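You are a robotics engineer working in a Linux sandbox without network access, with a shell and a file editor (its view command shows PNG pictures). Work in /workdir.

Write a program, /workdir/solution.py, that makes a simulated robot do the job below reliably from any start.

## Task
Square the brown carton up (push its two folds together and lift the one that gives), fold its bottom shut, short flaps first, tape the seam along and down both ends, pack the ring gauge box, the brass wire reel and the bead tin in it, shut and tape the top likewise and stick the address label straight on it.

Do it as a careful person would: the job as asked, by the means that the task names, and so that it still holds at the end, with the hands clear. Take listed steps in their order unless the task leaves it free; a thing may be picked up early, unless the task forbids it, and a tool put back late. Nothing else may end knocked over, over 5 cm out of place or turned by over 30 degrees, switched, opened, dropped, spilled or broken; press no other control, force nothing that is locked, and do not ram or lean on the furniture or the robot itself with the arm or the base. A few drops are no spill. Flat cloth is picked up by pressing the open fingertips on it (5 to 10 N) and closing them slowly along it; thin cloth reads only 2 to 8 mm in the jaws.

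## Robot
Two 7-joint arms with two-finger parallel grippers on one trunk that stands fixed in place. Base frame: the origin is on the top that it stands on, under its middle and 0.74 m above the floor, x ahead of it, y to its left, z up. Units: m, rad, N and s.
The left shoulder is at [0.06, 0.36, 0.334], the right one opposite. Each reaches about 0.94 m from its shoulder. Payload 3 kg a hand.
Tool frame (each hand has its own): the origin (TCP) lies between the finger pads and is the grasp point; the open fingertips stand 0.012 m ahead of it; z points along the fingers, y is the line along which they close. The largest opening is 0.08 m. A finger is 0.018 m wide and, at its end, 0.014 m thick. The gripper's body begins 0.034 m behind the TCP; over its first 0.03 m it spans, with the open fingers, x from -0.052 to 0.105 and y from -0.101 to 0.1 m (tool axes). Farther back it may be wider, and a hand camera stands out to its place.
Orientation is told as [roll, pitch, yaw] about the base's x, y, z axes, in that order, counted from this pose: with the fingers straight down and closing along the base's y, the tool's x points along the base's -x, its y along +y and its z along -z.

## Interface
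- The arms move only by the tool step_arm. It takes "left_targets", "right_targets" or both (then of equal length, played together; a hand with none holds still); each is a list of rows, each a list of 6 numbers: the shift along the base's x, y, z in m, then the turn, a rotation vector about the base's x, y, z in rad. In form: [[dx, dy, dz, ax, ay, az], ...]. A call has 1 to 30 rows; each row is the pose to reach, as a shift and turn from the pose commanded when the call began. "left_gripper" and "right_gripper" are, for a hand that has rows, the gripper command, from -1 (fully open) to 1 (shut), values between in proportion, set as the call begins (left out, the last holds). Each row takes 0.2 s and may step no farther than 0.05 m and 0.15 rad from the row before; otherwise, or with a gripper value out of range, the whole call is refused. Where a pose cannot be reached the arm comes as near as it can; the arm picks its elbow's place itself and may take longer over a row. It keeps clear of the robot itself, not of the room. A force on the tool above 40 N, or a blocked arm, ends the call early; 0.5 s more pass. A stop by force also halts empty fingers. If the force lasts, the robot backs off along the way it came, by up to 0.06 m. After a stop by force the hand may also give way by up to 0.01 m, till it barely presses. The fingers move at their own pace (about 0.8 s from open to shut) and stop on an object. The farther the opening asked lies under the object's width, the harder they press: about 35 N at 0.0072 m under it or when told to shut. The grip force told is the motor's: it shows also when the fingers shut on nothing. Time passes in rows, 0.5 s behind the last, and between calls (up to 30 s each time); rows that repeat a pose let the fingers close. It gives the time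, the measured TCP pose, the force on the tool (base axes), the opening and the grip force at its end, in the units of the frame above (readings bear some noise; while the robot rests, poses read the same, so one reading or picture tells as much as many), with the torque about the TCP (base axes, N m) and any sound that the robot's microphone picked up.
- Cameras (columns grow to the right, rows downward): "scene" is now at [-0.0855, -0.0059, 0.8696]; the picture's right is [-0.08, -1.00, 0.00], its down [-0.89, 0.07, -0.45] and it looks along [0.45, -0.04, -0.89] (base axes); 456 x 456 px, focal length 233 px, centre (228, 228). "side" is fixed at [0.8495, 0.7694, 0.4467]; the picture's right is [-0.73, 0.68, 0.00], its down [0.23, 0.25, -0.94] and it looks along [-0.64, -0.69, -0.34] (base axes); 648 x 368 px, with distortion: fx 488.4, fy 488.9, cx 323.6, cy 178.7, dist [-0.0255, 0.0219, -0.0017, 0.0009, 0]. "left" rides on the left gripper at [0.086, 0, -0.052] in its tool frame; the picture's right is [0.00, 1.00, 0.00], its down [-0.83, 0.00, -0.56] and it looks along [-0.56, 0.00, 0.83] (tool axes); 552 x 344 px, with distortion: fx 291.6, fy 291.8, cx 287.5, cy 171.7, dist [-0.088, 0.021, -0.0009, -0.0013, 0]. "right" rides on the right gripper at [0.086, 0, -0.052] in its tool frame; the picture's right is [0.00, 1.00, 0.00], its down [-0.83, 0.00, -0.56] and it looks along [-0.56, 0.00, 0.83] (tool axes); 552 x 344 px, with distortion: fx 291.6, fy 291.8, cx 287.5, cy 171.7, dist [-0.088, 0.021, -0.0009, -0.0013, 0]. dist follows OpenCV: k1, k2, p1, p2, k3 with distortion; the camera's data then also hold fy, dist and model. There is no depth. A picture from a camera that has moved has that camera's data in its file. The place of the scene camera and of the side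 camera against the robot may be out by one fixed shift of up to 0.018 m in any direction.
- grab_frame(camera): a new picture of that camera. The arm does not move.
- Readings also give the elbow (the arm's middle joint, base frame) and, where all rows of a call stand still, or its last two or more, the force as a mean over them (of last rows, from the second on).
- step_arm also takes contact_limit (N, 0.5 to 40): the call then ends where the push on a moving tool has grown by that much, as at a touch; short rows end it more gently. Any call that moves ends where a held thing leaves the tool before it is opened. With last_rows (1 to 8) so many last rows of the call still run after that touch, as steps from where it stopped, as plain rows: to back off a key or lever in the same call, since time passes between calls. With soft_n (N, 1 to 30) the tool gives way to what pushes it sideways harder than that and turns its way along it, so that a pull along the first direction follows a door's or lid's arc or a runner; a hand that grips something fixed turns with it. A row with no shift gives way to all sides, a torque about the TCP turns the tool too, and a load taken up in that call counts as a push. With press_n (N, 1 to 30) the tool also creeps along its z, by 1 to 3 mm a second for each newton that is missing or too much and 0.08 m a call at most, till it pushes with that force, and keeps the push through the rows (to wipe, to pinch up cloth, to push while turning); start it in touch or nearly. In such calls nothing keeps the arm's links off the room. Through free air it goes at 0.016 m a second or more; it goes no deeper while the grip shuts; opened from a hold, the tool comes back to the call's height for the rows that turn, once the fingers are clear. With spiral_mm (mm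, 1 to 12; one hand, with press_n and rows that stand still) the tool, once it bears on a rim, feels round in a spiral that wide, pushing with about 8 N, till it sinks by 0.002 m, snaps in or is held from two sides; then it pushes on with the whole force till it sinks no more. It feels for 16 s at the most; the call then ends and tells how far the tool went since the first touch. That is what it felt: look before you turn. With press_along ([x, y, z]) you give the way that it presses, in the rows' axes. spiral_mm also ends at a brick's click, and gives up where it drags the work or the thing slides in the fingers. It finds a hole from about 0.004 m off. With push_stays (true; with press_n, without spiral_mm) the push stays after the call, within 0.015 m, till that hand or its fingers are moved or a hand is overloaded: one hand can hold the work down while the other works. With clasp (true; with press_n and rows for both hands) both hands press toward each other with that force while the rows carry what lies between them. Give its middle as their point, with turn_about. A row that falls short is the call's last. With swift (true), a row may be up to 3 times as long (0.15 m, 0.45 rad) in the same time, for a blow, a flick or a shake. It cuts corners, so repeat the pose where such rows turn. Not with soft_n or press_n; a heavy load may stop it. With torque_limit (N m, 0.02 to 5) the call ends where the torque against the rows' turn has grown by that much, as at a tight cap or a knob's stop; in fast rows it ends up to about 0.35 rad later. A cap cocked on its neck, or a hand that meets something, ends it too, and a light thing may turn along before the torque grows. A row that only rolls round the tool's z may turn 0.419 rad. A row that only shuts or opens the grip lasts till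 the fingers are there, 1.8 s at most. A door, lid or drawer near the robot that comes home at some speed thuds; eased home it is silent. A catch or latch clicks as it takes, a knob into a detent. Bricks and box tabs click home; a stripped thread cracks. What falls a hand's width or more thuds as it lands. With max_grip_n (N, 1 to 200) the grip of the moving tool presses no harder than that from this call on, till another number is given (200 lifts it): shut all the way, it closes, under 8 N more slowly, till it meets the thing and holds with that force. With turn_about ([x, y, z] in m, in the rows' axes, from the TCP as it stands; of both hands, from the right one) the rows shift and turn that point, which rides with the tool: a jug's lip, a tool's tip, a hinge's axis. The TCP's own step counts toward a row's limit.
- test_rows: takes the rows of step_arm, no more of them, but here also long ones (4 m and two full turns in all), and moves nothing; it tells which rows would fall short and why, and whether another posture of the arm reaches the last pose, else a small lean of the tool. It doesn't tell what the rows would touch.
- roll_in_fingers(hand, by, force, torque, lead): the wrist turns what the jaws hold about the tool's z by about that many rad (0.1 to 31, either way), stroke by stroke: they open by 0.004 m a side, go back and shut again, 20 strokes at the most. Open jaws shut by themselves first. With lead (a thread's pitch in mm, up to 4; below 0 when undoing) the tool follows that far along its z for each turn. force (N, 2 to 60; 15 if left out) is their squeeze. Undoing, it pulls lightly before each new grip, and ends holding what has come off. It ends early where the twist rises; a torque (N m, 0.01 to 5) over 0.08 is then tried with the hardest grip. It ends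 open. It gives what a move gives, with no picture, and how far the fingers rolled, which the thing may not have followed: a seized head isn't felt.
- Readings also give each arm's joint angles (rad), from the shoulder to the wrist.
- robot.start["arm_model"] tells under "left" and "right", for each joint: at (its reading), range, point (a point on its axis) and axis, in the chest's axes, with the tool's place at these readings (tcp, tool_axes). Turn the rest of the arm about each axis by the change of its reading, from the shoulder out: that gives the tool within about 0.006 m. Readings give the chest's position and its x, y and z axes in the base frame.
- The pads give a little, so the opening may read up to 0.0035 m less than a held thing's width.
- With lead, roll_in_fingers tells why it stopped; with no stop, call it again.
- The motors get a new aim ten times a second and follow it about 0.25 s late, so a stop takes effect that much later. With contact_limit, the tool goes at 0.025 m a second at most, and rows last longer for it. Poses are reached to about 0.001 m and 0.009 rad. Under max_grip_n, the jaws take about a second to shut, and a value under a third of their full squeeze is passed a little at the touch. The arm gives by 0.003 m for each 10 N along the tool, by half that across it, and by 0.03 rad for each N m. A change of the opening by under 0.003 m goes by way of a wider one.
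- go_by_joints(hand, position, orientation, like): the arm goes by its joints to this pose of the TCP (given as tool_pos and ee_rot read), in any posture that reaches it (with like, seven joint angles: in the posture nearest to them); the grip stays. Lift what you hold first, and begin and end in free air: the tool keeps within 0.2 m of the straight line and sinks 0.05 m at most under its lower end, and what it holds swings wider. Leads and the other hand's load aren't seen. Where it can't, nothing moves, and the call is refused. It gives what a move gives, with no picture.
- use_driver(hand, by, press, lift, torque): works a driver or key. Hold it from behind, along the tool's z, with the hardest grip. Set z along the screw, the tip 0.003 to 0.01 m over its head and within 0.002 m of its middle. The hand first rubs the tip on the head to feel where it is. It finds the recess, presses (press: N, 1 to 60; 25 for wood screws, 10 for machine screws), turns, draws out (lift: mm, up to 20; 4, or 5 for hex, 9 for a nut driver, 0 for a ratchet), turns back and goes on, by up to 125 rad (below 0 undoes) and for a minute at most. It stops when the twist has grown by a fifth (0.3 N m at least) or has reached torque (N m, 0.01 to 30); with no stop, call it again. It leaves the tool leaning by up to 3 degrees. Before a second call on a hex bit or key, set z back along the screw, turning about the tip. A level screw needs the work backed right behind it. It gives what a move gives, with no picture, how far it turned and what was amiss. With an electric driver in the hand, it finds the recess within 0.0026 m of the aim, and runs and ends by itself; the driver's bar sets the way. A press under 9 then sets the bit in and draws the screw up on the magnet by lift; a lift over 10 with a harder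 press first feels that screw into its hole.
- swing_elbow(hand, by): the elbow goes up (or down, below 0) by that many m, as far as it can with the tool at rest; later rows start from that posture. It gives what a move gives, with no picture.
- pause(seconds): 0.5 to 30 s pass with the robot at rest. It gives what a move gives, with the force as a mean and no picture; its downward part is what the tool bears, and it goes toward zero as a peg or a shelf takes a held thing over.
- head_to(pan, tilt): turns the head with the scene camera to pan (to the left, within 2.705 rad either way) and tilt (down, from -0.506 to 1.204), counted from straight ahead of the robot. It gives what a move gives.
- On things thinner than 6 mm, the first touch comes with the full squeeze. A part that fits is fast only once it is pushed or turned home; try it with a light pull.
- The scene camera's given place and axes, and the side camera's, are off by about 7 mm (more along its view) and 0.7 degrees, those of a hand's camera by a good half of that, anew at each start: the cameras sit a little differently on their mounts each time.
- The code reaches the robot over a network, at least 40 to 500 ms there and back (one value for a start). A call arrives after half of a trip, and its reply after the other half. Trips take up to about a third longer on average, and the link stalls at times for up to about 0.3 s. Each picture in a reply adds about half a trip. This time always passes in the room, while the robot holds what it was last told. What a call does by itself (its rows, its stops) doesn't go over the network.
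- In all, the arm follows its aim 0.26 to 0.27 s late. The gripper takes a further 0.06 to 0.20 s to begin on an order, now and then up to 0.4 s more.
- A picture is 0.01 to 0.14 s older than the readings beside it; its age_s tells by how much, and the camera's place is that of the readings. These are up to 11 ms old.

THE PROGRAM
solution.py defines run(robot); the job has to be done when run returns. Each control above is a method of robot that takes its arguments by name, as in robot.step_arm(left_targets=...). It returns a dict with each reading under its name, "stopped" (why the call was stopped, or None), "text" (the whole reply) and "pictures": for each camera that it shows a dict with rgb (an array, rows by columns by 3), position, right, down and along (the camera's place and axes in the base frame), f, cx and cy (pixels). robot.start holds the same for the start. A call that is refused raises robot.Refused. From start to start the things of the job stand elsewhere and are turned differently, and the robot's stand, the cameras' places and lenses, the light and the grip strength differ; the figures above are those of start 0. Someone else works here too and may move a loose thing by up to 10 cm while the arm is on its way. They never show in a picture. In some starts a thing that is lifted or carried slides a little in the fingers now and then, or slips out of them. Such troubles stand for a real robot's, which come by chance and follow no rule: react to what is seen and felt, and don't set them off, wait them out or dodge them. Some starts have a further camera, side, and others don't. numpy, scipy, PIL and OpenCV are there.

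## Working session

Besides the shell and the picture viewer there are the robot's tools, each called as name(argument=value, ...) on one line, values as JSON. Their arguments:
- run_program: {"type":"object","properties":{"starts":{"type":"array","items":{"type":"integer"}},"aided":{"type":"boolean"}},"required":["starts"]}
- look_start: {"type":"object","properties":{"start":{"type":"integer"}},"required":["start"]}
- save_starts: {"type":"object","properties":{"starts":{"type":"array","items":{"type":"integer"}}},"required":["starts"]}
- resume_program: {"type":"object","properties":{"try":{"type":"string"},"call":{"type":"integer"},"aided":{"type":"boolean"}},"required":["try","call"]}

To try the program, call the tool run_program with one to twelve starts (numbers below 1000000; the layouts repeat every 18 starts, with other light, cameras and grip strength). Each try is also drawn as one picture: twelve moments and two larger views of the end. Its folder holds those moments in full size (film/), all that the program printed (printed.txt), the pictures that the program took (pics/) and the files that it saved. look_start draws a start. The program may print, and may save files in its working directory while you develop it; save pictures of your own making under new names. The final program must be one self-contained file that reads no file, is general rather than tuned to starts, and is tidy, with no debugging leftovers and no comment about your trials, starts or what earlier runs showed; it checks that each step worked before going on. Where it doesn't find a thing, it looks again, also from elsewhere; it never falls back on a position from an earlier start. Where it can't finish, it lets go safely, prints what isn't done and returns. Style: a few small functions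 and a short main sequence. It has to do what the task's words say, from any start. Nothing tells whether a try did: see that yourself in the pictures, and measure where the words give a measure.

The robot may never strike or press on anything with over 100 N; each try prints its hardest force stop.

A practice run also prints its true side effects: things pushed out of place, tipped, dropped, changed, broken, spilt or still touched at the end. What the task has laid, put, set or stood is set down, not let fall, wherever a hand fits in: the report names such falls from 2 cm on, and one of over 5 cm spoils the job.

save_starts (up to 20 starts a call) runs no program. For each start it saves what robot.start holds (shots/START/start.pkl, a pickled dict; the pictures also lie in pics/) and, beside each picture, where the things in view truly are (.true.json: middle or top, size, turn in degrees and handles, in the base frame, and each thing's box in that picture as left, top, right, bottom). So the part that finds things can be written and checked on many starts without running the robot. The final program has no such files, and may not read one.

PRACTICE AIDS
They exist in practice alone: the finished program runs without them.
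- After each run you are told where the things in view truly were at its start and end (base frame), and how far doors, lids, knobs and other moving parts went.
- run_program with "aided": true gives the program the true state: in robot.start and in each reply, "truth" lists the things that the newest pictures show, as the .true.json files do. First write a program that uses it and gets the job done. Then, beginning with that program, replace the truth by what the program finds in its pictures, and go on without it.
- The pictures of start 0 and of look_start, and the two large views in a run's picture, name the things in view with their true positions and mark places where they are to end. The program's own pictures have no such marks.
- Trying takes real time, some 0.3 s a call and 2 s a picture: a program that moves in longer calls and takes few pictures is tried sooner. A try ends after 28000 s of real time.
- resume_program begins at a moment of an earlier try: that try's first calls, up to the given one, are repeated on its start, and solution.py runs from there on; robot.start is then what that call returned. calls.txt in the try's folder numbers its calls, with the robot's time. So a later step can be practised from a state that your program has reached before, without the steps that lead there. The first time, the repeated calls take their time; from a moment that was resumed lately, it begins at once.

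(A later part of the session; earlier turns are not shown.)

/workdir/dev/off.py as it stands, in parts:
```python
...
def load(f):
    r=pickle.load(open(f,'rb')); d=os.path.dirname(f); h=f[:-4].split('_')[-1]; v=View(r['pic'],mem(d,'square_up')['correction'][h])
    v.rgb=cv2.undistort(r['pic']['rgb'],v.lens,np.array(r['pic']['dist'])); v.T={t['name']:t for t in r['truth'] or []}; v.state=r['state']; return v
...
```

```bash
cd /workdir; cat dev/dry.py dev/kin.py dev/L.sh dev/off.py dev/pk.py
```

```text
"""kinematic dry run: dry.py edge phase[,phase] [gunx guny gunyaw]"""
import sys,glob,traceback,numpy as np
from kin import *
G={}; exec(compile(''.join(open(f).read() for f in sorted(glob.glob('/workdir/src/*.py'))),'src','exec'),G)
at,rz=G['at'],G['rz']
class Fake:
    Refused=RuntimeError
    def __init__(s): s.q={h:np.array(G['PARK_JOINTS']) for h in ('left','right')}; s.o={'left':.08,'right':.08}; s.verbose=False; s.rec=[]; s.start=s.state()
    def state(s,stop=None):
        d={'stopped':stop,'text':''}
        for h in s.q:
            p,R=fk(h,s.q[h]); d.update({h+'_tool_pos':p,h+'_ee_rot':Rot.from_matrix(R@DOWN).as_euler('xyz'),h+'_contact_force':np.zeros(3),h+'_torque':np.zeros(3),h+'_opening':s.o[h],h+'_joint angles':s.q[h]})
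        return d
    def where(s):
        f=[f for f in traceback.extract_stack() if f.filename=='src' and f.name not in ('call','move','go','grip','posture','park','roll','press')]; return f'{f[-1].name}:{f[-1].lineno}'
    def step_arm(s,**k):
        Q={}
        for h in s.q:
            if h+'_gripper' in k: s.o[h]=0.04*(1-k[h+'_gripper']) or (0.047 if s.where().startswith('pick') else 0)
            if h+'_targets' in k:
                p,R=fk(h,s.q[h]); rows=np.array(k[h+'_targets']); Q[h]=track(h,s.q[h],[(p+r[:3],Rot.from_rotvec(r[3:]).as_matrix()@R) for r in rows],step=0.03)
        n=len(rows); s.rec.append((s.where(),{h:[fk(h,q) for q in Q[h]] for h in Q},{h:Q.get(h,[s.q[h]]*n) for h in s.q},dict(s.o))); idx=sorted(set(range(0,n,3))|{n-1}); out=[]
        for h in Q:
            m=min((margin(q),int(np.argmin(np.minimum(q-LO,HI-q)))+1) for q in Q[h]); g=min(selfgap(h,Q[h][i]) for i in idx); s.q[h]=Q[h][-1]
            if s.verbose or m[0]<0.04 or (g[0]<0.005 and g[2]!='table'): out.append(f'{h[0].upper()} m={m[0]:.2f}(j{m[1]}) gap={g[0]:.3f} {g[1]}-{g[2]} q={np.round(s.q[h],1).tolist()}')
        gg=min(gap(*[caps(h,Q[h][i] if h in Q else s.q[h],s.o[h]) for h in s.q]) for i in idx)
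        if gg[0]<0.0: out.append('ARMS %.3f %s-%s'%gg)
        gl=min(gap(*[{k:v for k,v in caps(h,Q[h][i] if h in Q else s.q[h],s.o[h]).items() if k[0]=='l'} for h in s.q]) for i in idx)
        if gl[0]<0.035: out.append('LINKS %.3f %s-%s'%gl)
        for h in Q:
            sv=min(np.linalg.svd(jac(Q[h][i])[2]*np.array([1,1,1,.3,.3,.3])[:,None])[1][-1] for i in idx)
            if sv<0.035: out.append(f'{h[0].upper()} SING {sv:.3f} q={np.round(s.q[h],1).tolist()}')
        if out: print(s.where(),' | '.join(out).replace(', ',' '))
        return s.state('as was asked' if 'contact_limit' in k and s.where()[:4] not in ('pick','stow') else None)
    def go_by_joints(s,hand,position,orientation,like):
        s.rec.append((s.where(),hand,(np.array(position),Rot.from_euler('xyz',orientation).as_matrix()@DOWN),s.q[hand])); S=family(hand,*s.rec[-1][2],ds=0.1)
        if not S: print(s.where(),'UNREACHABLE'); return s.state()
        q=min(S,key=lambda q:np.linalg.norm(q-like))
        if s.verbose or (q[1]*s.q[hand][1]<0 and abs(q[0]-s.q[hand][0])>0.8 and like is not G['PARK_JOINTS'] and 'park' not in ''.join(f.name for f in traceback.extract_stack())): print(s.where(),hand,'posture',np.round(s.q[hand],1),'->',np.round(q,1))
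        s.q[hand]=q; return s.state()
    def grab_frame(s,**k): pass
    def pause(s,**k): return s.state()
import json
def layout(k):
    T={}
    for f in glob.glob(f'/workdir/shots/{k}/pics/*.true.json'):
        d=json.load(open(f)); d=d if isinstance(d,list) else d.get('things',d)
        for t in d: T[t['name']]=t
    return T
EDGE={11:.372,12:.372,16:.372,13:.322}
GUN={0:(0.0675,0.559,10),2:(0.062,0.641,-10),6:(0.016,0.56,10),11:(0.037,0.641,-9.5),12:(0.016,0.56,10),16:(0.037,0.641,-9.5),13:(-0.04,0.595,1)}
def dry(k,phases,verbose=False):
    f=Fake(); f.verbose=verbose; rig=G['Rig'](f); T=layout(k); fr=lambda n:at(*T[n]['centre'])@rz(T[n]['yaw'])
    G['Rig'].view=lambda s,h:None
    g=GUN.get(k,GUN[0]); known={'tape gun':at(*g[:2],.029)@rz(g[2]),'address label':fr('address label')@rz(-90),**{n:fr(n) for n in G['ITEMS']}}
    known['tray']=at(*np.mean([known[n][:3,3] for n in G['ITEMS']],axis=0)); c=T.get('brown carton',{'centre':[.25,.135],'yaw':90})
    known['flat carton']=at(*c['centre'][:2])@rz(c['yaw']-90)@at(0,-.105); rig.things=dict(known); rig.packed=set()
    def glance(rig,view,name,reach=0):
        if name!='flat carton': rig.things[name]=known[name]
        return True
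    G.update(require=lambda c,m:None,glance=glance,fit=lambda v,m,guess,*a:(guess,1.0),tape_shows=lambda *a:True)
    G['recognise']=lambda rig,v,st:st[0] if st[0].front==90==st[0].back else st[-1]; G['attempt']=lambda rig,f,*a:f(rig) or True; G['settle'](rig,at(EDGE.get(k,.422))); rig.box=rig.spot
    for p in phases:
        print('==',k,p); rig.stages=[G['Carton'](*((G['UPSIDE_DOWN'],0) if p=='shut_bottom' else (G['UPRIGHT'],G['SPLAY'])),0,0)]; G[p](rig)
    if '-o' in sys.argv: optimise(f.rec)
    return f
def optimise(rec):
    for i,(w,h,pose,q_in) in enumerate(rec):
        if not isinstance(h,str) or np.allclose(pose[0],[.48,.36*(1 if h=='left' else -1),.33]): continue
        o='left' if h=='right' else 'right'; S=[]; O=[]
        for r in rec[i+1:]:
            if isinstance(r[1],str):
                if r[1]==h: break
                continue
            if r[0].startswith('park') or (h in r[1] and np.allclose(r[1][h][-1][0],[.48,.36*(1 if h=='left' else -1),.33],atol=.002)): break
            n=len(r[2][h])
            for j in sorted(set(range(2,n,4))|{n-1}): S.append(fk(h,r[2][h][j])); O.append((caps(o,r[2][o][j],r[3][o]),r[3][h]))
        res=[]
        for q0 in [q_in]+family(h,*pose,ds=0.3):
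            if q0 is not q_in and (abs(q0[0])>1.9 or abs(q0[2])>1.9): continue
            Q=track(h,q0,S,step=0.05); m=min(margin(q) for q in [q0]+Q)
            if m<-0.1 and q0 is not q_in: continue
            g=min(selfgap(h,q) for q in Q); a=min(gap({k:v for k,v in caps(h,q,op).items() if k[0]=='l'},c) for q,(c,op) in zip(Q,O))
            sv=min(np.linalg.svd(jac(q)[2]*np.array([1,1,1,.3,.3,.3])[:,None])[1][-1] for q in Q)
            res.append((5*min(sv,.06)+min(m,.3)+5*min(g[0] if g[2]!='table' else .04,.04)+5*min(a[0],.05)-.025*np.linalg.norm(q0-q_in),m,g,a,q0,sv))
        f=lambda r:('m=%.2f sv=%.3f'%(r[1],r[5])+' s=%.3f %s-%s'%r[2]+' a=%.3f %s-%s '%r[3]+str(np.round(r[4],1).tolist())).replace(', ',' ')
        print('OPT',w,h[0],'IN',f(res[0]),'BEST',f(max(res,key=lambda t:t[0])))
if __name__=='__main__':
    for e in sys.argv[1].split(','): dry(int(e),sys.argv[2].split(','),verbose='-v' in sys.argv)
"""Own kinematic + capsule model of the (mirror symmetric) two-arm robot. Everything is computed for the RIGHT arm; left by mirroring."""
import numpy as np
from lib import *
LO = np.array([-2.862, -1.728, -2.862, 0.105, -2.862, -0.576, -3.648]); HI = np.array([2.862, 1.728, 2.862, 3.037, 2.862, 3.124, 2.077])
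M = np.diag([1., -1., 1.])
def Rz(a): c, s = np.cos(a), np.sin(a); return np.array([[c, -s, 0], [s, c, 0], [0, 0, 1]])
def Ry(a): c, s = np.cos(a), np.sin(a); return np.array([[c, 0, s], [0, 1, 0], [-s, 0, c]])
def chain(q):
    S = V(0.06, -0.36, 0.334)
    R1 = Rz(q[0]); R2 = R1 @ Ry(q[1]); R3 = R2 @ Rz(q[2]); E = S + R3 @ V(0.0825, 0, 0.316)
    R4 = R3 @ Ry(q[3]); W = E + R4 @ V(-0.0825, 0, 0.384); R5 = R4 @ Rz(q[4]); R6 = R5 @ Ry(q[5])
    F = W + R6 @ V(-0.088, 0, 0); R7 = R6 @ Rz(q[6]); T = F + R7 @ V(0, 0, 0.207)
    pts = [S, S, S, E, W, W, F]; ax = [Z, R1[:, 1], R2[:, 2], R3[:, 1], R4[:, 2], R5[:, 1], R6[:, 2]]
    return T, R7, np.array(pts), np.array(ax), (R1, R2, R3, R4, R5, R6, R7)
def mir(h, p, R): return (p, R) if h == 'right' else (M @ p, M @ R @ M)
def fk(h, q):
    T, R, *_ = chain(q); return mir(h, T, R)
def jac(q):
    T, R, P, A, _ = chain(q); return T, R, np.vstack([np.cross(A, T - P).T, A.T])
def swivel_ik(h, p, R, n=72):
    """all analytic solutions over q7 samples"""
    p, R = mir(h, np.asarray(p, float), R); out = []; S = V(0.06, -0.36, 0.334)
    a, b = np.hypot(.0825, .316), np.hypot(.0825, .384); off = np.arctan2(.0825, .316) + np.arctan2(.0825, .384)
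    for q7 in np.linspace(LO[6], HI[6], n):
        R6 = R @ Rz(-q7); W = p - 0.207 * R[:, 2] + 0.088 * R6[:, 0]; d = np.linalg.norm(W - S)
        c = (d * d - a * a - b * b) / (2 * a * b)
        if abs(c) > 1: continue
        q4 = np.arccos(c) + off
        if q4 > HI[3]: continue
        w4 = Ry(-q4) @ V(.0825, 0, .316) + V(-.0825, 0, .384); w6 = R6.T @ (W - S)
        # Rz(-q5) w4 = Ry(q6) w6
        s5 = -w6[1] / w4[0]
        if abs(s5) > 1: continue
        for q5 in (np.arcsin(s5), np.pi - np.arcsin(s5)):
            q5 = (q5 + np.pi) % (2 * np.pi) - np.pi
            w5 = Rz(-q5) @ w4; q6 = np.arctan2(w5[0], w5[2]) - np.arctan2(w6[0], w6[2]); q6 = (q6 + 1) % (2 * np.pi) - 1
            R3 = R6 @ Ry(-q6) @ Rz(-q5) @ Ry(-q4)
            for sg in (1, -1):
                q2 = sg * np.arccos(np.clip(R3[2, 2], -1, 1)); q1 = np.arctan2(sg * R3[1, 2], sg * R3[0, 2]); q3 = np.arctan2(sg * R3[2, 1], -sg * R3[2, 0])
                q = np.array([q1, q2, q3, q4, q5, q6, q7])
                if (q >= LO).all() and (q <= HI).all(): out.append(q)
    return out
def caps(h, q, opening=0.08):
    T, R, P, A, (R1, R2, R3, R4, R5, R6, R7) = chain(q); S, E, W, F = P[0], P[3], P[4], P[6]
    c = {'base': (V(.06, -.36, .0), V(.06, -.36, .10), .095), 'l1': (V(.06, -.36, .14), S, .065), 'l2': (S - .06 * A[1], S + .06 * A[1], .062),
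         'l3': (S + .07 * A[2], S + .24 * A[2], .062), 'l4': (E - .06 * A[3], E + .06 * A[3], .06), 'l5': (W - .31 * A[4], W - .21 * A[4], .06),
         'l5b': (W - .2 * A[4] - .08 * A[5], W - .08 * A[5], .04), 'l6': (W - .07 * A[5], W + .01 * A[5], .055), 'l7': (F - .04 * A[6], F + .08 * A[6], .048),
         'l7b': (F + .082 * A[6], F + .082 * A[6] + .06 * R7[:, 0], .03),
         'hand': (T + R @ V(0, -.075, -.065), T + R @ V(0, .075, -.065), .032), 'cam': (T + R @ V(.03, 0, -.085), T + R @ V(.09, 0, -.055), .018),
         'box': (T + R @ V(-.04, 0, -.085), T + R @ V(-.04, 0, -.055), .018)}
    for s in (1, -1): c[f'f{s}'] = (T + R @ V(0, s * (opening / 2 + .007), .004), T + R @ V(0, s * (opening / 2 + .013), -.034), .008)
    if h == 'left': c = {k: (M @ a, M @ b, r) for k, (a, b, r) in c.items()}
    return c
def segdist(a, b, c, d):
    u, v, w = b - a, d - c, a - c; A, B, C, D, E = u @ u, u @ v, v @ v, u @ w, v @ w; den = A * C - B * B
    s = min(1, max(0, (B * E - C * D) / den)) if den > 1e-12 else 0
    t = min(1, max(0, (B * s + E) / C)); s = min(1, max(0, (B * t - D) / A))
    return np.linalg.norm(w + s * u - t * v)
POLE = {'pole': (V(0, 0, 0), V(-0.09, 0, 0.85), .025), 'plate': (V(-.06, 0, .085), V(.06, 0, .085), .035), 'foot': (V(0, 0, 0), V(0, 0, .03), .05)}
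def gap(c1, c2):
    return min(((segdist(a, b, c, d) - r - s, k, l) for k, (a, b, r) in c1.items() for l, (c, d, s) in c2.items()))
def selfgap(h, q):
    c = caps(h, q); far = {k: c[k] for k in ('l5b', 'l6', 'l7', 'l7b', 'hand', 'cam', 'box', 'f1', 'f-1')}
    g = gap(far, {**{k: c[k] for k in ('base', 'l1', 'l2')}, **POLE})
    g = min(g, gap({k: c[k] for k in ('hand', 'cam', 'box')}, {k: c[k] for k in ('l5b', 'l5')}))
    t = min((min(a[2], b[2]) - r, k, 'table') for k, (a, b, r) in c.items() if k in ('l4', 'l5', 'l5b', 'l6', 'l7', 'l7b') )
    return min(g, t)
def margin(q): return np.min(np.minimum(q - LO, HI - q))
def best(h, p, R, n=72):
    s = [(min(margin(q), 0.4) + 5 * min(selfgap(h, q)[0], 0.04) - 0.03 * (abs(q[0]) + abs(q[2]) + abs(q[4])), q) for q in swivel_ik(h, p, R, n) if abs(q[2]) < 2.0 and abs(q[0]) < 2.2]
    return max(s, key=lambda t: t[0])[1] if s else None
def report(h, p, R, tag=''):
    q = best(h, p, R)
    if q is None: print(tag, h, 'UNREACHABLE'); return
    g = selfgap(h, q); print(tag, h, np.round(q, 2), 'margin %.2f' % margin(q), 'gap %.3f %s-%s' % g); return q
def track(h, q, poses, w=np.ones(7), step=0.01, null=0.0, home=None):
    """follow poses by pseudo-inverse; returns q at each pose"""
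    q = np.array(q, float); out = []
    for p, R in poses:
        p, R = mir(h, np.asarray(p, float), R); p0, R0, _ = jac(q); a = rotvec(R @ R0.T)
        n = int(max(np.linalg.norm(p - p0) / step, np.linalg.norm(a) / (3 * step))) + 1
        for i in list(range(1, n + 1)) + [n, n]:
            T, Rq, J = jac(q); e = np.r_[p0 + (p - p0) * i / n - T, rotvec(Rot.from_rotvec(a * i / n).as_matrix() @ R0 @ Rq.T)]
            Jw = J * w; Ji = w[:, None] * (Jw.T @ np.linalg.inv(Jw @ Jw.T + 1e-5 * np.eye(6))); dq = Ji @ e
            if null: dq += (np.eye(7) - Ji @ J) @ (null * ((LO + HI) / 2 if home is None else home) - null * q)
            q = q + dq
        out.append(q.copy())
    return out
def search(h, S, tag='', n=60, step=0.03):
    res = []
    for q0 in swivel_ik(h, *S[0], n=n):
        if abs(q0[0]) > 2 or abs(q0[2]) > 2 or margin(q0) < 0.03: continue
        Q = track(h, q0, S, step=step); m = min(margin(q) for q in Q)
        if m < 0 or np.linalg.norm(fk(h, Q[-1])[0] - S[-1][0]) > 0.002: continue
        g = min(selfgap(h, q) for q in Q); res.append((min(m, 0.35) + 5 * min(g[0], 0.04) - 0.02 * (abs(q0[0]) + abs(q0[2])), m, g, q0, Q[-1]))
    res.sort(key=lambda t: -t[0])
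    if tag: print(tag, h[0], len(res), *((round(res[0][1], 2), '%.3f %s %s' % res[0][2], np.round(res[0][3], 1), np.round(res[0][4], 1)) if res else ()))
    return res

def family(h, p, R, ds=0.2):
    """postures for a pose, evenly spread along the self-motion"""
    out = []; pm, Rm = mir(h, np.asarray(p, float), R)
    for q0 in swivel_ik(h, p, R, 90):
        if any(np.linalg.norm(q0 - q) < ds * 1.2 for q in out): continue
        out.append(q0)
        for sg in (1, -1):
            q = q0.copy(); prev = None
            for i in range(300):
                T, Rq, J = jac(q); n = np.linalg.svd(J)[2][-1]
                n = n * (sg if prev is None else np.sign(n @ prev)); prev = n
                q = q + n * ds / 4 + np.linalg.pinv(J) @ np.r_[pm - T, rotvec(Rm @ Rq.T)]
                if margin(q) < 0: break
                if i % 4 == 3:
                    if any(np.linalg.norm(q - o) < ds * 0.6 for o in out): break
                    out.append(q.copy())
    return out
L () 
{ 
    awk -v a=$2 -v b=$3 '{ if (match($0,/^ *\[[0-9]+\]/)) {n=substr($0,RSTART,RLENGTH); gsub(/[^0-9]/,"",n)}; if (n+0>=a && n+0<=b && $0 !~ /\] pic/) print}' $1/log.txt | cut -c1-${4:-210}
}
"""offline helpers on stored runs"""
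import glob,pickle,re,numpy as np,cv2,os
np.set_printoptions(precision=4,suppress=True,linewidth=200)
G={}; exec(compile(''.join(open(f).read() for f in sorted(glob.glob('/workdir/src/*.py'))),'src','exec'),G)
globals().update({k:v for k,v in G.items() if k[0]!='_'})
def mem(d,ph): return pickle.load(open(f'{d}/mem_{ph}.pkl','rb'))['vars']
def pics(d,ph,cam): return sorted(glob.glob(f'{d}/p*_{ph}_{cam}.pkl'))
def load(f):
    r=pickle.load(open(f,'rb')); d=os.path.dirname(f); h=f[:-4].split('_')[-1]; v=View(r['pic'],mem(d,'square_up')['correction'][h])
    v.rgb=cv2.undistort(r['pic']['rgb'],v.lens,np.array(r['pic']['dist'])); v.T={t['name']:t for t in r['truth'] or []}; v.state=r['state']; return v
def draw(v,pose,model,scale=2):
    im=cv2.resize(v.rgb,None,fx=scale,fy=scale)
    for n,w,p in model:
        u,vv=v.pixels(pose[None],p[:,:3])
        for a,b in zip(u[0],vv[0]): cv2.circle(im,(int(a*scale),int(b*scale)),1,(255,0,0) if n=='edges' else (0,0,255),-1)
    return im
def sheet(ims,cols):
    ims=ims+[0*ims[0]]*(-len(ims)%cols); cv2.imwrite('/tmp/m.png',np.vstack([np.hstack(ims[i:i+cols]) for i in range(0,len(ims),cols)])[...,::-1])
# pk.py cols scale files(.pkl/.png)... -> /tmp/m.png
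import sys,cv2,numpy as np,os,pickle
def img(f): return pickle.load(open(f,'rb'))['pic']['rgb'][:,:,::-1].copy() if f.endswith('.pkl') else cv2.imread(f)
def mont(ims,names,cols,sc):
    ims=[cv2.resize(i,None,fx=sc,fy=sc,interpolation=cv2.INTER_CUBIC if sc>1 else cv2.INTER_AREA) for i in ims]
    H=max(i.shape[0] for i in ims);W=max(i.shape[1] for i in ims); o=np.zeros((H*((len(ims)+cols-1)//cols),W*cols,3),np.uint8)
    for k,i in enumerate(ims):
        cv2.putText(i,names[k],(3,14),0,0.45,(0,255,0),1); o[k//cols*H:k//cols*H+i.shape[0],k%cols*W:k%cols*W+i.shape[1]]=i
    cv2.imwrite('/tmp/m.png',o)
if __name__=='__main__':
    fs=[f for f in sys.argv[3:] if os.path.exists(f)]; mont([img(f) for f in fs],[os.path.basename(f)[:-4] for f in fs],int(sys.argv[1]),float(sys.argv[2]))
```

```bash
cd /workdir/runs; . ../dev/L.sh; grep -n "==\|!!" 046_start83/log.txt | head -30; grep -n "==\|!!" 046_start85/log.txt | head; grep -n "==\|!!" 046_start67/log.txt | head -20
```

```text
1:== survey
19:== square_up
75:== shut_bottom
188:== turn_over
243:== pack
335:== shut_top
371:!! [231] shut_top: the right hand fell short
375:!! [233] letting go: the right hand fell short
379:!! [235] letting go: the right hand fell short
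383:!! [237] letting go: the right hand fell short
387:!! [238] shut_top: the left hand fell short
391:!! [240] letting go: the right hand fell short
395:!! [242] letting go: the right hand fell short
399:!! [244] letting go: the right hand fell short
425:!! [259] shut_top: a move was stopped in row 6 (right hand): the force on the tool passed its limit at 45 N (the readings are from after the stop); the commanded pose is now the m
460:!! [282] shut_top: a move was stopped in row 7 (right hand): the force on the tool passed its limit at 52 N (the readings are from after the stop); the commanded pose is now the m
1:== survey
19:== square_up
74:== shut_bottom
186:== turn_over
241:== pack
333:== shut_top
369:!! [229] shut_top: the right hand fell short
373:!! [231] letting go: the right hand fell short
377:!! [233] letting go: the right hand fell short
381:!! [235] letting go: the right hand fell short
1:== survey
19:== square_up
39:!! [16] square_up: a move was stopped in row 5 (left hand): the force on the tool passed its limit at 40 N (the readings are from after the stop); the commanded pose is now the m
93:== shut_bottom
133:!! [73] shut_bottom: a move was stopped in row 20 (right hand): the force on the tool passed its limit at 44 N (the readings are from after the stop); the commanded pose is now t
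173:!! [99] shut_bottom: a move was stopped in row 20 (right hand): the force on the tool passed its limit at 45 N (the readings are from after the stop); the commanded pose is now t
202:!! [116] shut_bottom: the left hand fell short
232:!! [134] shut_bottom: the left hand fell short
```

```bash
cd /workdir/runs; . ../dev/L.sh; sed -n 335,372p 046_start83/log.txt | cut -c1-220; echo; sed -n 93,134p 046_start67/log.txt | cut -c1-200
```

```text
== shut_top
-- look_at_carton
[214] st11 L p=[0.4365 0.249 0.281] F=[0.3 -0.1 -0.5] T=[0.0 0.0 0.0] o=0.0793 q=[0.1 0.3 -0.0 2.0 0.4 2.0 -0.3]  
[214] st11 R p=[0.3913 -0.0 0.2916] F=[1.0 0.6 -0.4] T=[0.0 0.0 0.0] o=0.0803 q=[0.1 0.2 0.4 2.0 0.7 1.6 0.0]  
[215] pic left
[216] pic right
   fit recognise  [0.2838, 0.1366, 0.0] yaw -11.6 shear 1.6 score 0.57
[217] pic scene
   [217] look_at_carton backb=90 backt=-77 backW=92 frontt=0 leftb=90 leftt=-0 leftW=88 rightb=90 rightt=0 rightW=88 box[0.294,0.13,0.019]/-13/0 tin[0.329,0.122,0.048]/-74/0 reel[0.277,0.135,0.047]/-105/0 tin/-74 ([0.208
-- fold_short_flaps
[218] st30 L p=[0.2768 0.2078 0.1281] F=[0.2 3.5 4.1] T=[0.1 -0.0 0.0] o=0.0 q=[0.2 -0.1 0.0 2.9 0.8 1.0 -0.7]  
[218] st30 R p=[0.2521 0.0699 0.1287] F=[-3.6 -3.5 4.2] T=[-0.1 0.0 0.0] o=0.0001 q=[0.3 0.2 0.7 2.5 1.6 0.5 -0.4]  
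[219] st25 L p=[0.3634 0.2381 0.228] F=[-0.1 0.4 -0.5] T=[-0.0 0.0 0.0] o=0.0 q=[0.1 -0.2 -0.0 2.6 0.6 1.3 -0.6]  
[219] st25 R p=[0.3178 0.0122 0.2304] F=[0.0 0.5 -0.3] T=[0.0 0.0 -0.0] o=0.0001 q=[0.2 -0.2 0.6 2.6 1.3 0.8 -0.1]  
[220] pic scene
   [220] fold_short_flaps backb=90 backt=-76 backW=92 frontt=0 leftb=90 leftt=60 leftW=88 rightb=90 rightt=61 rightW=88 box[0.292,0.131,0.019]/-12/0 tin[0.328,0.124,0.048]/-73/0 reel[0.276,0.136,0.047]/-104/0 tin/-73 ([0
-- look_at_carton
[221] st8 L p=[0.4374 0.2488 0.2807] F=[0.5 -0.1 0.1] T=[0.0 -0.0 -0.0] o=0.0796 q=[0.1 0.3 -0.0 2.0 0.4 2.0 -0.3]  
[221] st8 R p=[0.3948 -0.002 0.2893] F=[-0.3 -0.8 -0.7] T=[0.0 -0.0 -0.0] o=0.0799 q=[0.1 0.2 0.5 2.0 0.7 1.6 0.0]  
[222] pic left
[223] pic right
   fit recognise  [0.2825, 0.1356, 0.0] yaw -10.4 shear 0.4 score 0.42
   fit recognise  [0.2828, 0.137, 0.0] yaw -10.7 shear 1.8 score 0.60
[224] pic scene
   [224] look_at_carton backb=90 backt=-76 backW=92 frontb=90 frontt=0 leftb=90 leftt=60 leftW=88 rightb=90 rightt=61 rightW=88 box[0.292,0.131,0.019]/-12/0 tin[0.328,0.124,0.048]/-73/0 reel[0.276,0.136,0.047]/-104/0 tin
-- fold_long_flaps
[225] st30 L p=[0.5185 0.2068 0.2097] F=[0.0 1.1 -0.4] T=[-0.0 0.0 -0.0] o=0.0499 q=[0.0 0.6 0.3 1.6 -0.0 2.0 -2.1]  
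[225] st30 R p=[0.287 0.1058 0.2318] F=[0.7 -0.4 0.2] T=[-0.0 0.0 0.0] o=0.0799 q=[0.4 0.1 0.7 2.3 0.2 0.8 1.0]  
[226] st8 L p=[0.5033 0.1636 0.1762] F=[0.4 -0.1 -0.9] T=[-0.0 -0.0 0.0] o=0.0499 q=[-0.0 0.9 0.5 1.4 -0.0 2.1 -2.8]  
[226] st8 R p=[0.2505 0.1429 0.2136] F=[0.2 1.0 -0.3] T=[0.0 -0.0 -0.0] o=0.0799 q=[0.6 0.2 0.7 2.2 -0.3 0.8 1.6]  
[227] go0 L p=[0.5033 0.1619 0.176] F=[-0.3 0.6 0.2] T=[0.0 -0.0 0.0] o=0.0499 q=[-0.2 1.0 0.8 1.4 -0.2 2.1 -2.6]  
[228] st13 L p=[0.4448 0.1641 0.0969] F=[0.7 -0.2 0.5] T=[-0.0 -0.0 0.0] o=0.0499 q=[-0.3 1.0 0.8 1.7 -0.2 1.9 -2.6]  
[228] st13 R p=[0.2518 0.1432 0.1136] F=[0.1 -2.7 2.6] T=[0.0 -0.0 0.0] o=0.0798 q=[0.6 0.4 0.6 2.2 -0.6 0.6 1.8]  
[229] st30 L p=[0.3534 0.1777 0.1684] F=[1.6 -1.0 0.2] T=[0.0 -0.0 0.1] o=0.0499 q=[-0.8 -0.0 1.3 2.5 0.2 1.2 -3.0]  
[230] st10 L p=[0.3254 0.1853 0.1428] F=[1.1 -0.4 4.1] T=[-0.1 -0.0 0.0] o=0.05 q=[-1.0 -0.2 1.5 2.6 0.4 1.2 -3.2]  
[231] st6 R p=[0.2455 0.1251 0.1597] F=[0.3 -0.3 -1.1] T=[0.0 -0.0 0.0] o=0.0799 q=[1.2 0.2 0.1 2.3 -0.2 0.6 1.6]  right OOR: row 4 (row 4: the arm would meet the other arm; short by 0.021 m and 0.0 rad)
!! [231] shut_top: the right hand fell short
-- let_go

== shut_bottom
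-- look_at_carton
[52] st11 L p=[0.392 0.2489 0.355] F=[0.2 0.2 0.8] T=[-0.0 0.0 0.0] o=0.0797 q=[0.1 0.0 -0.0 2.1 0.4 2.1 -0.2]  
[52] st11 R p=[0.3471 -0.0056 0.3661] F=[0.1 0.8 -0.3] T=[0.0 0.0 0.0] o=0.0799 q=[0.3 -0.0 0.3 2.1 0.8 1.7 0.1]  
[53] pic left
[54] pic right
   fit recognise  [0.2358, 0.1348, 0.0] yaw -11.9 shear 1.7 score 0.59
[55] pic scene
   [55] look_at_carton backb=0 backW=91 frontb=0 frontt=0 leftb=0 leftt=0 leftW=89 rightb=0 rightt=1 rightW=89 tin/-18 ([0.311, 0.118, 0.127], 78.0, 90) ([0.236, 0.134, 0.171], 78.0)
-- fold_short_flaps
[56] st30 L p=[0.2272 0.2054 0.1996] F=[0.4 4.6 4.0] T=[0.1 -0.0 0.0] o=0.0002 q=[0.2 -0.6 0.1 3.0 0.7 1.2 -0.5]  
[56] st30 R p=[0.2021 0.0736 0.1978] F=[-1.1 -3.2 4.5] T=[-0.0 -0.0 -0.0] o=0.0001 q=[0.6 -0.1 0.6 2.7 1.6 0.6 -0.2]  
[57] st25 L p=[0.3187 0.2357 0.2976] F=[0.2 1.0 0.5] T=[0.0 0.0 -0.0] o=0.0002 q=[0.1 -0.5 -0.0 2.7 0.5 1.5 -0.4]  
[57] st25 R p=[0.2681 0.0118 0.3016] F=[-0.3 0.2 0.2] T=[0.0 0.0 0.0] o=0.0001 q=[0.4 -0.5 0.4 2.7 1.2 0.9 0.1]  
[58] pic scene
   [58] fold_short_flaps backb=0 backW=90 frontb=0 frontt=1 leftb=62 leftt=0 leftW=90 rightb=63 rightt=1 rightW=90 tin/-18 ([0.313, 0.118, 0.127], 77.0, 90) ([0.238, 0.134, 0.171], 77.0)
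-- look_at_carton
[59] st8 L p=[0.3879 0.2468 0.3532] F=[0.2 -1.3 0.2] T=[-0.0 0.0 0.0] o=0.0796 q=[0.1 0.0 -0.0 2.1 0.4 2.1 -0.2]  
[59] st8 R p=[0.3473 -0.006 0.3637] F=[0.7 -0.2 -1.3] T=[-0.0 0.0 -0.0] o=0.0797 q=[0.3 -0.0 0.2 2.1 0.8 1.7 0.1]  
[60] pic left
[61] pic right
   fit recognise  [0.2345, 0.123, 0.0] yaw -12.2 shear -6.4 score 0.50
   fit recognise  [0.2361, 0.1318, 0.0] yaw -12.4 shear -0.2 score 0.64
[62] pic scene
   [62] look_at_carton backb=0 backW=90 frontb=0 frontt=1 leftb=62 leftt=0 leftW=90 rightb=63 rightt=1 rightW=90 tin/-18 ([0.313, 0.118, 0.127], 77.0, 90) ([0.238, 0.134, 0.171], 77.0)
-- fold_long_flaps
[63] st30 L p=[0.4253 0.1803 0.329] F=[-0.3 0.6 -0.9] T=[0.0 -0.0 0.0] o=0.0497 q=[0.3 0.0 0.1 2.1 0.1 1.7 -2.6]  
[63] st30 R p=[0.2203 0.1219 0.2923] F=[-0.7 -0.3 -0.1] T=[-0.0 0.0 0.0] o=0.0797 q=[0.5 -0.1 0.8 2.3 0.1 0.9 1.3]  
[64] st3 L p=[0.4144 0.1638 0.3238] F=[-0.4 -0.1 0.0] T=[-0.0 0.0 0.0] o=0.0497 q=[0.3 0.0 0.1 2.1 0.1 1.8 -2.9]  
[64] st3 R p=[0.2037 0.1379 0.2844] F=[-0.5 -0.9 -0.5] T=[-0.0 0.0 0.0] o=0.0797 q=[0.5 -0.0 0.8 2.2 -0.1 0.9 1.6]  
[65] go0 L p=[0.4145 0.162 0.3222] F=[-0.1 0.6 0.7] T=[0.0 0.0 0.0] o=0.0497 q=[-1.0 0.3 1.5 2.1 -0.0 1.7 -2.8]  
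[66] st13 L p=[0.3536 0.1614 0.2424] F=[0.2 -0.2 0.2] T=[0.0 -0.0 0.0] o=0.0497 q=[-1.2 0.3 1.7 2.3 -0.0 1.5 -2.7]  
[66] st13 R p=[0.2047 0.1413 0.188] F=[-0.5 -1.2 1.5] T=[-0.0 0.1 0.0] o=0.0796 q=[0.5 0.2 0.8 2.3 -0.4 0.7 1.8]  
[67] st21 L p=[0.2862 0.1774 0.2219] F=[12.2 -0.6 21.6] T=[-0.6 0.3 0.3] o=0.0493 q=[-1.6 0.6 2.1 2.7 -0.2 1.3 -2.5]  
[68] st6 R p=[0.1869 0.0698 0.276] F=[0.5 0.2 -0.2] T=[-0.0 0.0 0.0] o=0.0797 q=[0.5 -0.3 0.8 2.5 0.1 0.9 1.4]  
[69] st5 L p=[0.2759 0.1793 0.1966] F=[0.4 0.4 -0.4] T=[0.0 -0.0 0.0] o=0.0496 q=[-1.5 0.5 2.1 2.7 -0.2 1.2 -2.5]  
[70] st15 R p=[0.0949 0.0728 0.2958] F=[0.1 0.7 0.4] T=[0.0 0.0 -0.0] o=0.0163 q=[1.0 -0.4 0.4 2.6 0.5 0.8 -0.3]  
[71] go0 R p=[0.095 0.0722 0.2966] F=[0.3 -0.2 0.1] T=[0.0 -0.0 -0.0] o=0.0163 q=[0.8 -0.5 0.6 2.6 0.6 0.8 -0.4]  
[72] st8 L p=[0.2757 0.179 0.1516] F=[-0.3 1.0 0.0] T=[-0.0 -0.0 0.0] o=0.0497 q=[-1.4 0.4 1.9 2.7 -0.2 1.1 -2.6]  
[73] st30 R p=[0.1373 0.0652 0.2513] F=[-2.2 -1.0 1.1] T=[0.0 -0.0 0.0] o=0.0375 q=[0.8 -0.3 0.6 2.6 0.6 0.7 -0.5] stopped in row 20 (right hand): passed its limit at 44 N 
!! [73] shut_bottom: a move was stopped in row 20 (right hand): the force on the tool passed its limit at 44 N (the readings are from after the stop); the commanded pose is now t
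-- let_go
```

```bash
cd /workdir; ls runs/047_start3 shots/3/pics shots/5/pics; python dev/pk.py 2 1.4 runs/047_start3/v0.pkl runs/047_start3/v1.pkl shots/3/pics/*scene.png shots/5/pics/*scene.png 2>&1 | tail -3; python - <<'E'
import json,glob
for k in (0,3,4,5,13):
    T={}
    for f in glob.glob(f'/workdir/shots/{k}/pics/*.true.json'):
        d=json.load(open(f)); d=d if isinstance(d,list) else d.get('things',d)
        for t in d: T[t['name']]=t
    print(k,'; '.join(f"{n} {t.get('centre',t.get('top'))} {t.get('size')} {t.get('yaw')}" for n,t in T.items() if 'flap' not in n and 'wall' not in n).replace(', ',','))
E
```

```text
runs/047_start3:
calls.txt
film
film.png
pics
printed.txt
solution.py
v0.pkl
v1.pkl

shots/3/pics:
000_left.json
000_left.png
000_left.true.json
000_right.json
000_right.png
000_right.true.json
000_scene.json
000_scene.png
000_scene.true.json
000_side.json
000_side.png
000_side.true.json

shots/5/pics:
000_left.json
000_left.png
000_left.true.json
000_right.json
000_right.png
000_right.true.json
000_scene.json
000_scene.png
000_scene.true.json
000_side.json
000_side.png
000_side.true.json
0 ring gauge box [0.359,-0.137,0.019] [0.085,0.045,0.03] -79.0; brown carton inside [0.299,0.135,0.079] [0.198,0.138] 90.0; brass wire reel [0.268,-0.113,0.017] [0.05,0.05,0.026] -79.0; bead tin [0.284,-0.197,0.018] [0.047,0.047,0.028] -79.0; address label [0.08,-0.13,0.075] [0.076,0.114,0.0] 90.0
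3 ring gauge box [0.057,0.128,0.019] [0.085,0.045,0.03] 179.0; brown carton inside [0.051,-0.185,0.079] [0.198,0.138] -90.0; brass wire reel [0.101,0.212,0.017] [0.05,0.05,0.026] 179.0; bead tin [0.015,0.214,0.018] [0.047,0.047,0.028] 179.0; address label [0.27,0.08,0.075] [0.076,0.114,0.0] -90.0; carton leaflet [0.516,-0.26,0.133] [0.42,0.193,0.265] -90.0; label feeder [0.296,0.08,0.038] [0.12,0.118,0.075] -90.0
4 brown carton [0.083,-0.171,0.002] [0.21,0.101,0.004] -103.0; ring gauge box [0.086,0.197,0.019] [0.085,0.045,0.03] 1.0; brown carton inside [0.04,-0.161,0.079] [0.198,0.138] -103.0; brass wire reel [0.046,0.11,0.017] [0.05,0.05,0.026] 1.0; bead tin [0.132,0.113,0.018] [0.047,0.047,0.028] 1.0; address label [0.25,0.057,0.075] [0.076,0.114,0.0] -105.0; carton leaflet [0.513,-0.234,0.133] [0.42,0.193,0.265] -82.0; label feeder [0.275,0.05,0.038] [0.12,0.118,0.075] -105.0; red tape gun [0.145,-0.546,0.029] [0.307,0.125,0.058] -3.0
5 brown carton [0.06,0.162,0.002] [0.21,0.101,0.004] 151.0; ring gauge box [0.315,0.031,0.019] [0.085,0.045,0.03] 31.0; brown carton inside [0.081,0.201,0.079] [0.198,0.138] 151.0; brass wire reel [0.322,-0.064,0.017] [0.05,0.05,0.026] 31.0; bead tin [0.396,-0.02,0.018] [0.047,0.047,0.028] 31.0; address label [0.16,-0.09,0.075] [0.076,0.114,0.0] 104.0; picking tray [0.338,-0.008,0.006] [0.18,0.18,0.012] 31.0
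13 brown carton [0.153,0.143,0.002] [0.21,0.101,0.004] 96.0; ring gauge box [0.213,-0.097,0.019] [0.085,0.045,0.03] -18.0; brown carton inside [0.197,0.148,0.079] [0.198,0.138] 96.0; brass wire reel [0.147,-0.165,0.017] [0.05,0.05,0.026] -18.0; bead tin [0.228,-0.192,0.018] [0.047,0.047,0.028] -18.0; address label [0.008,-0.171,0.075] [0.076,0.114,0.0] 67.0
```

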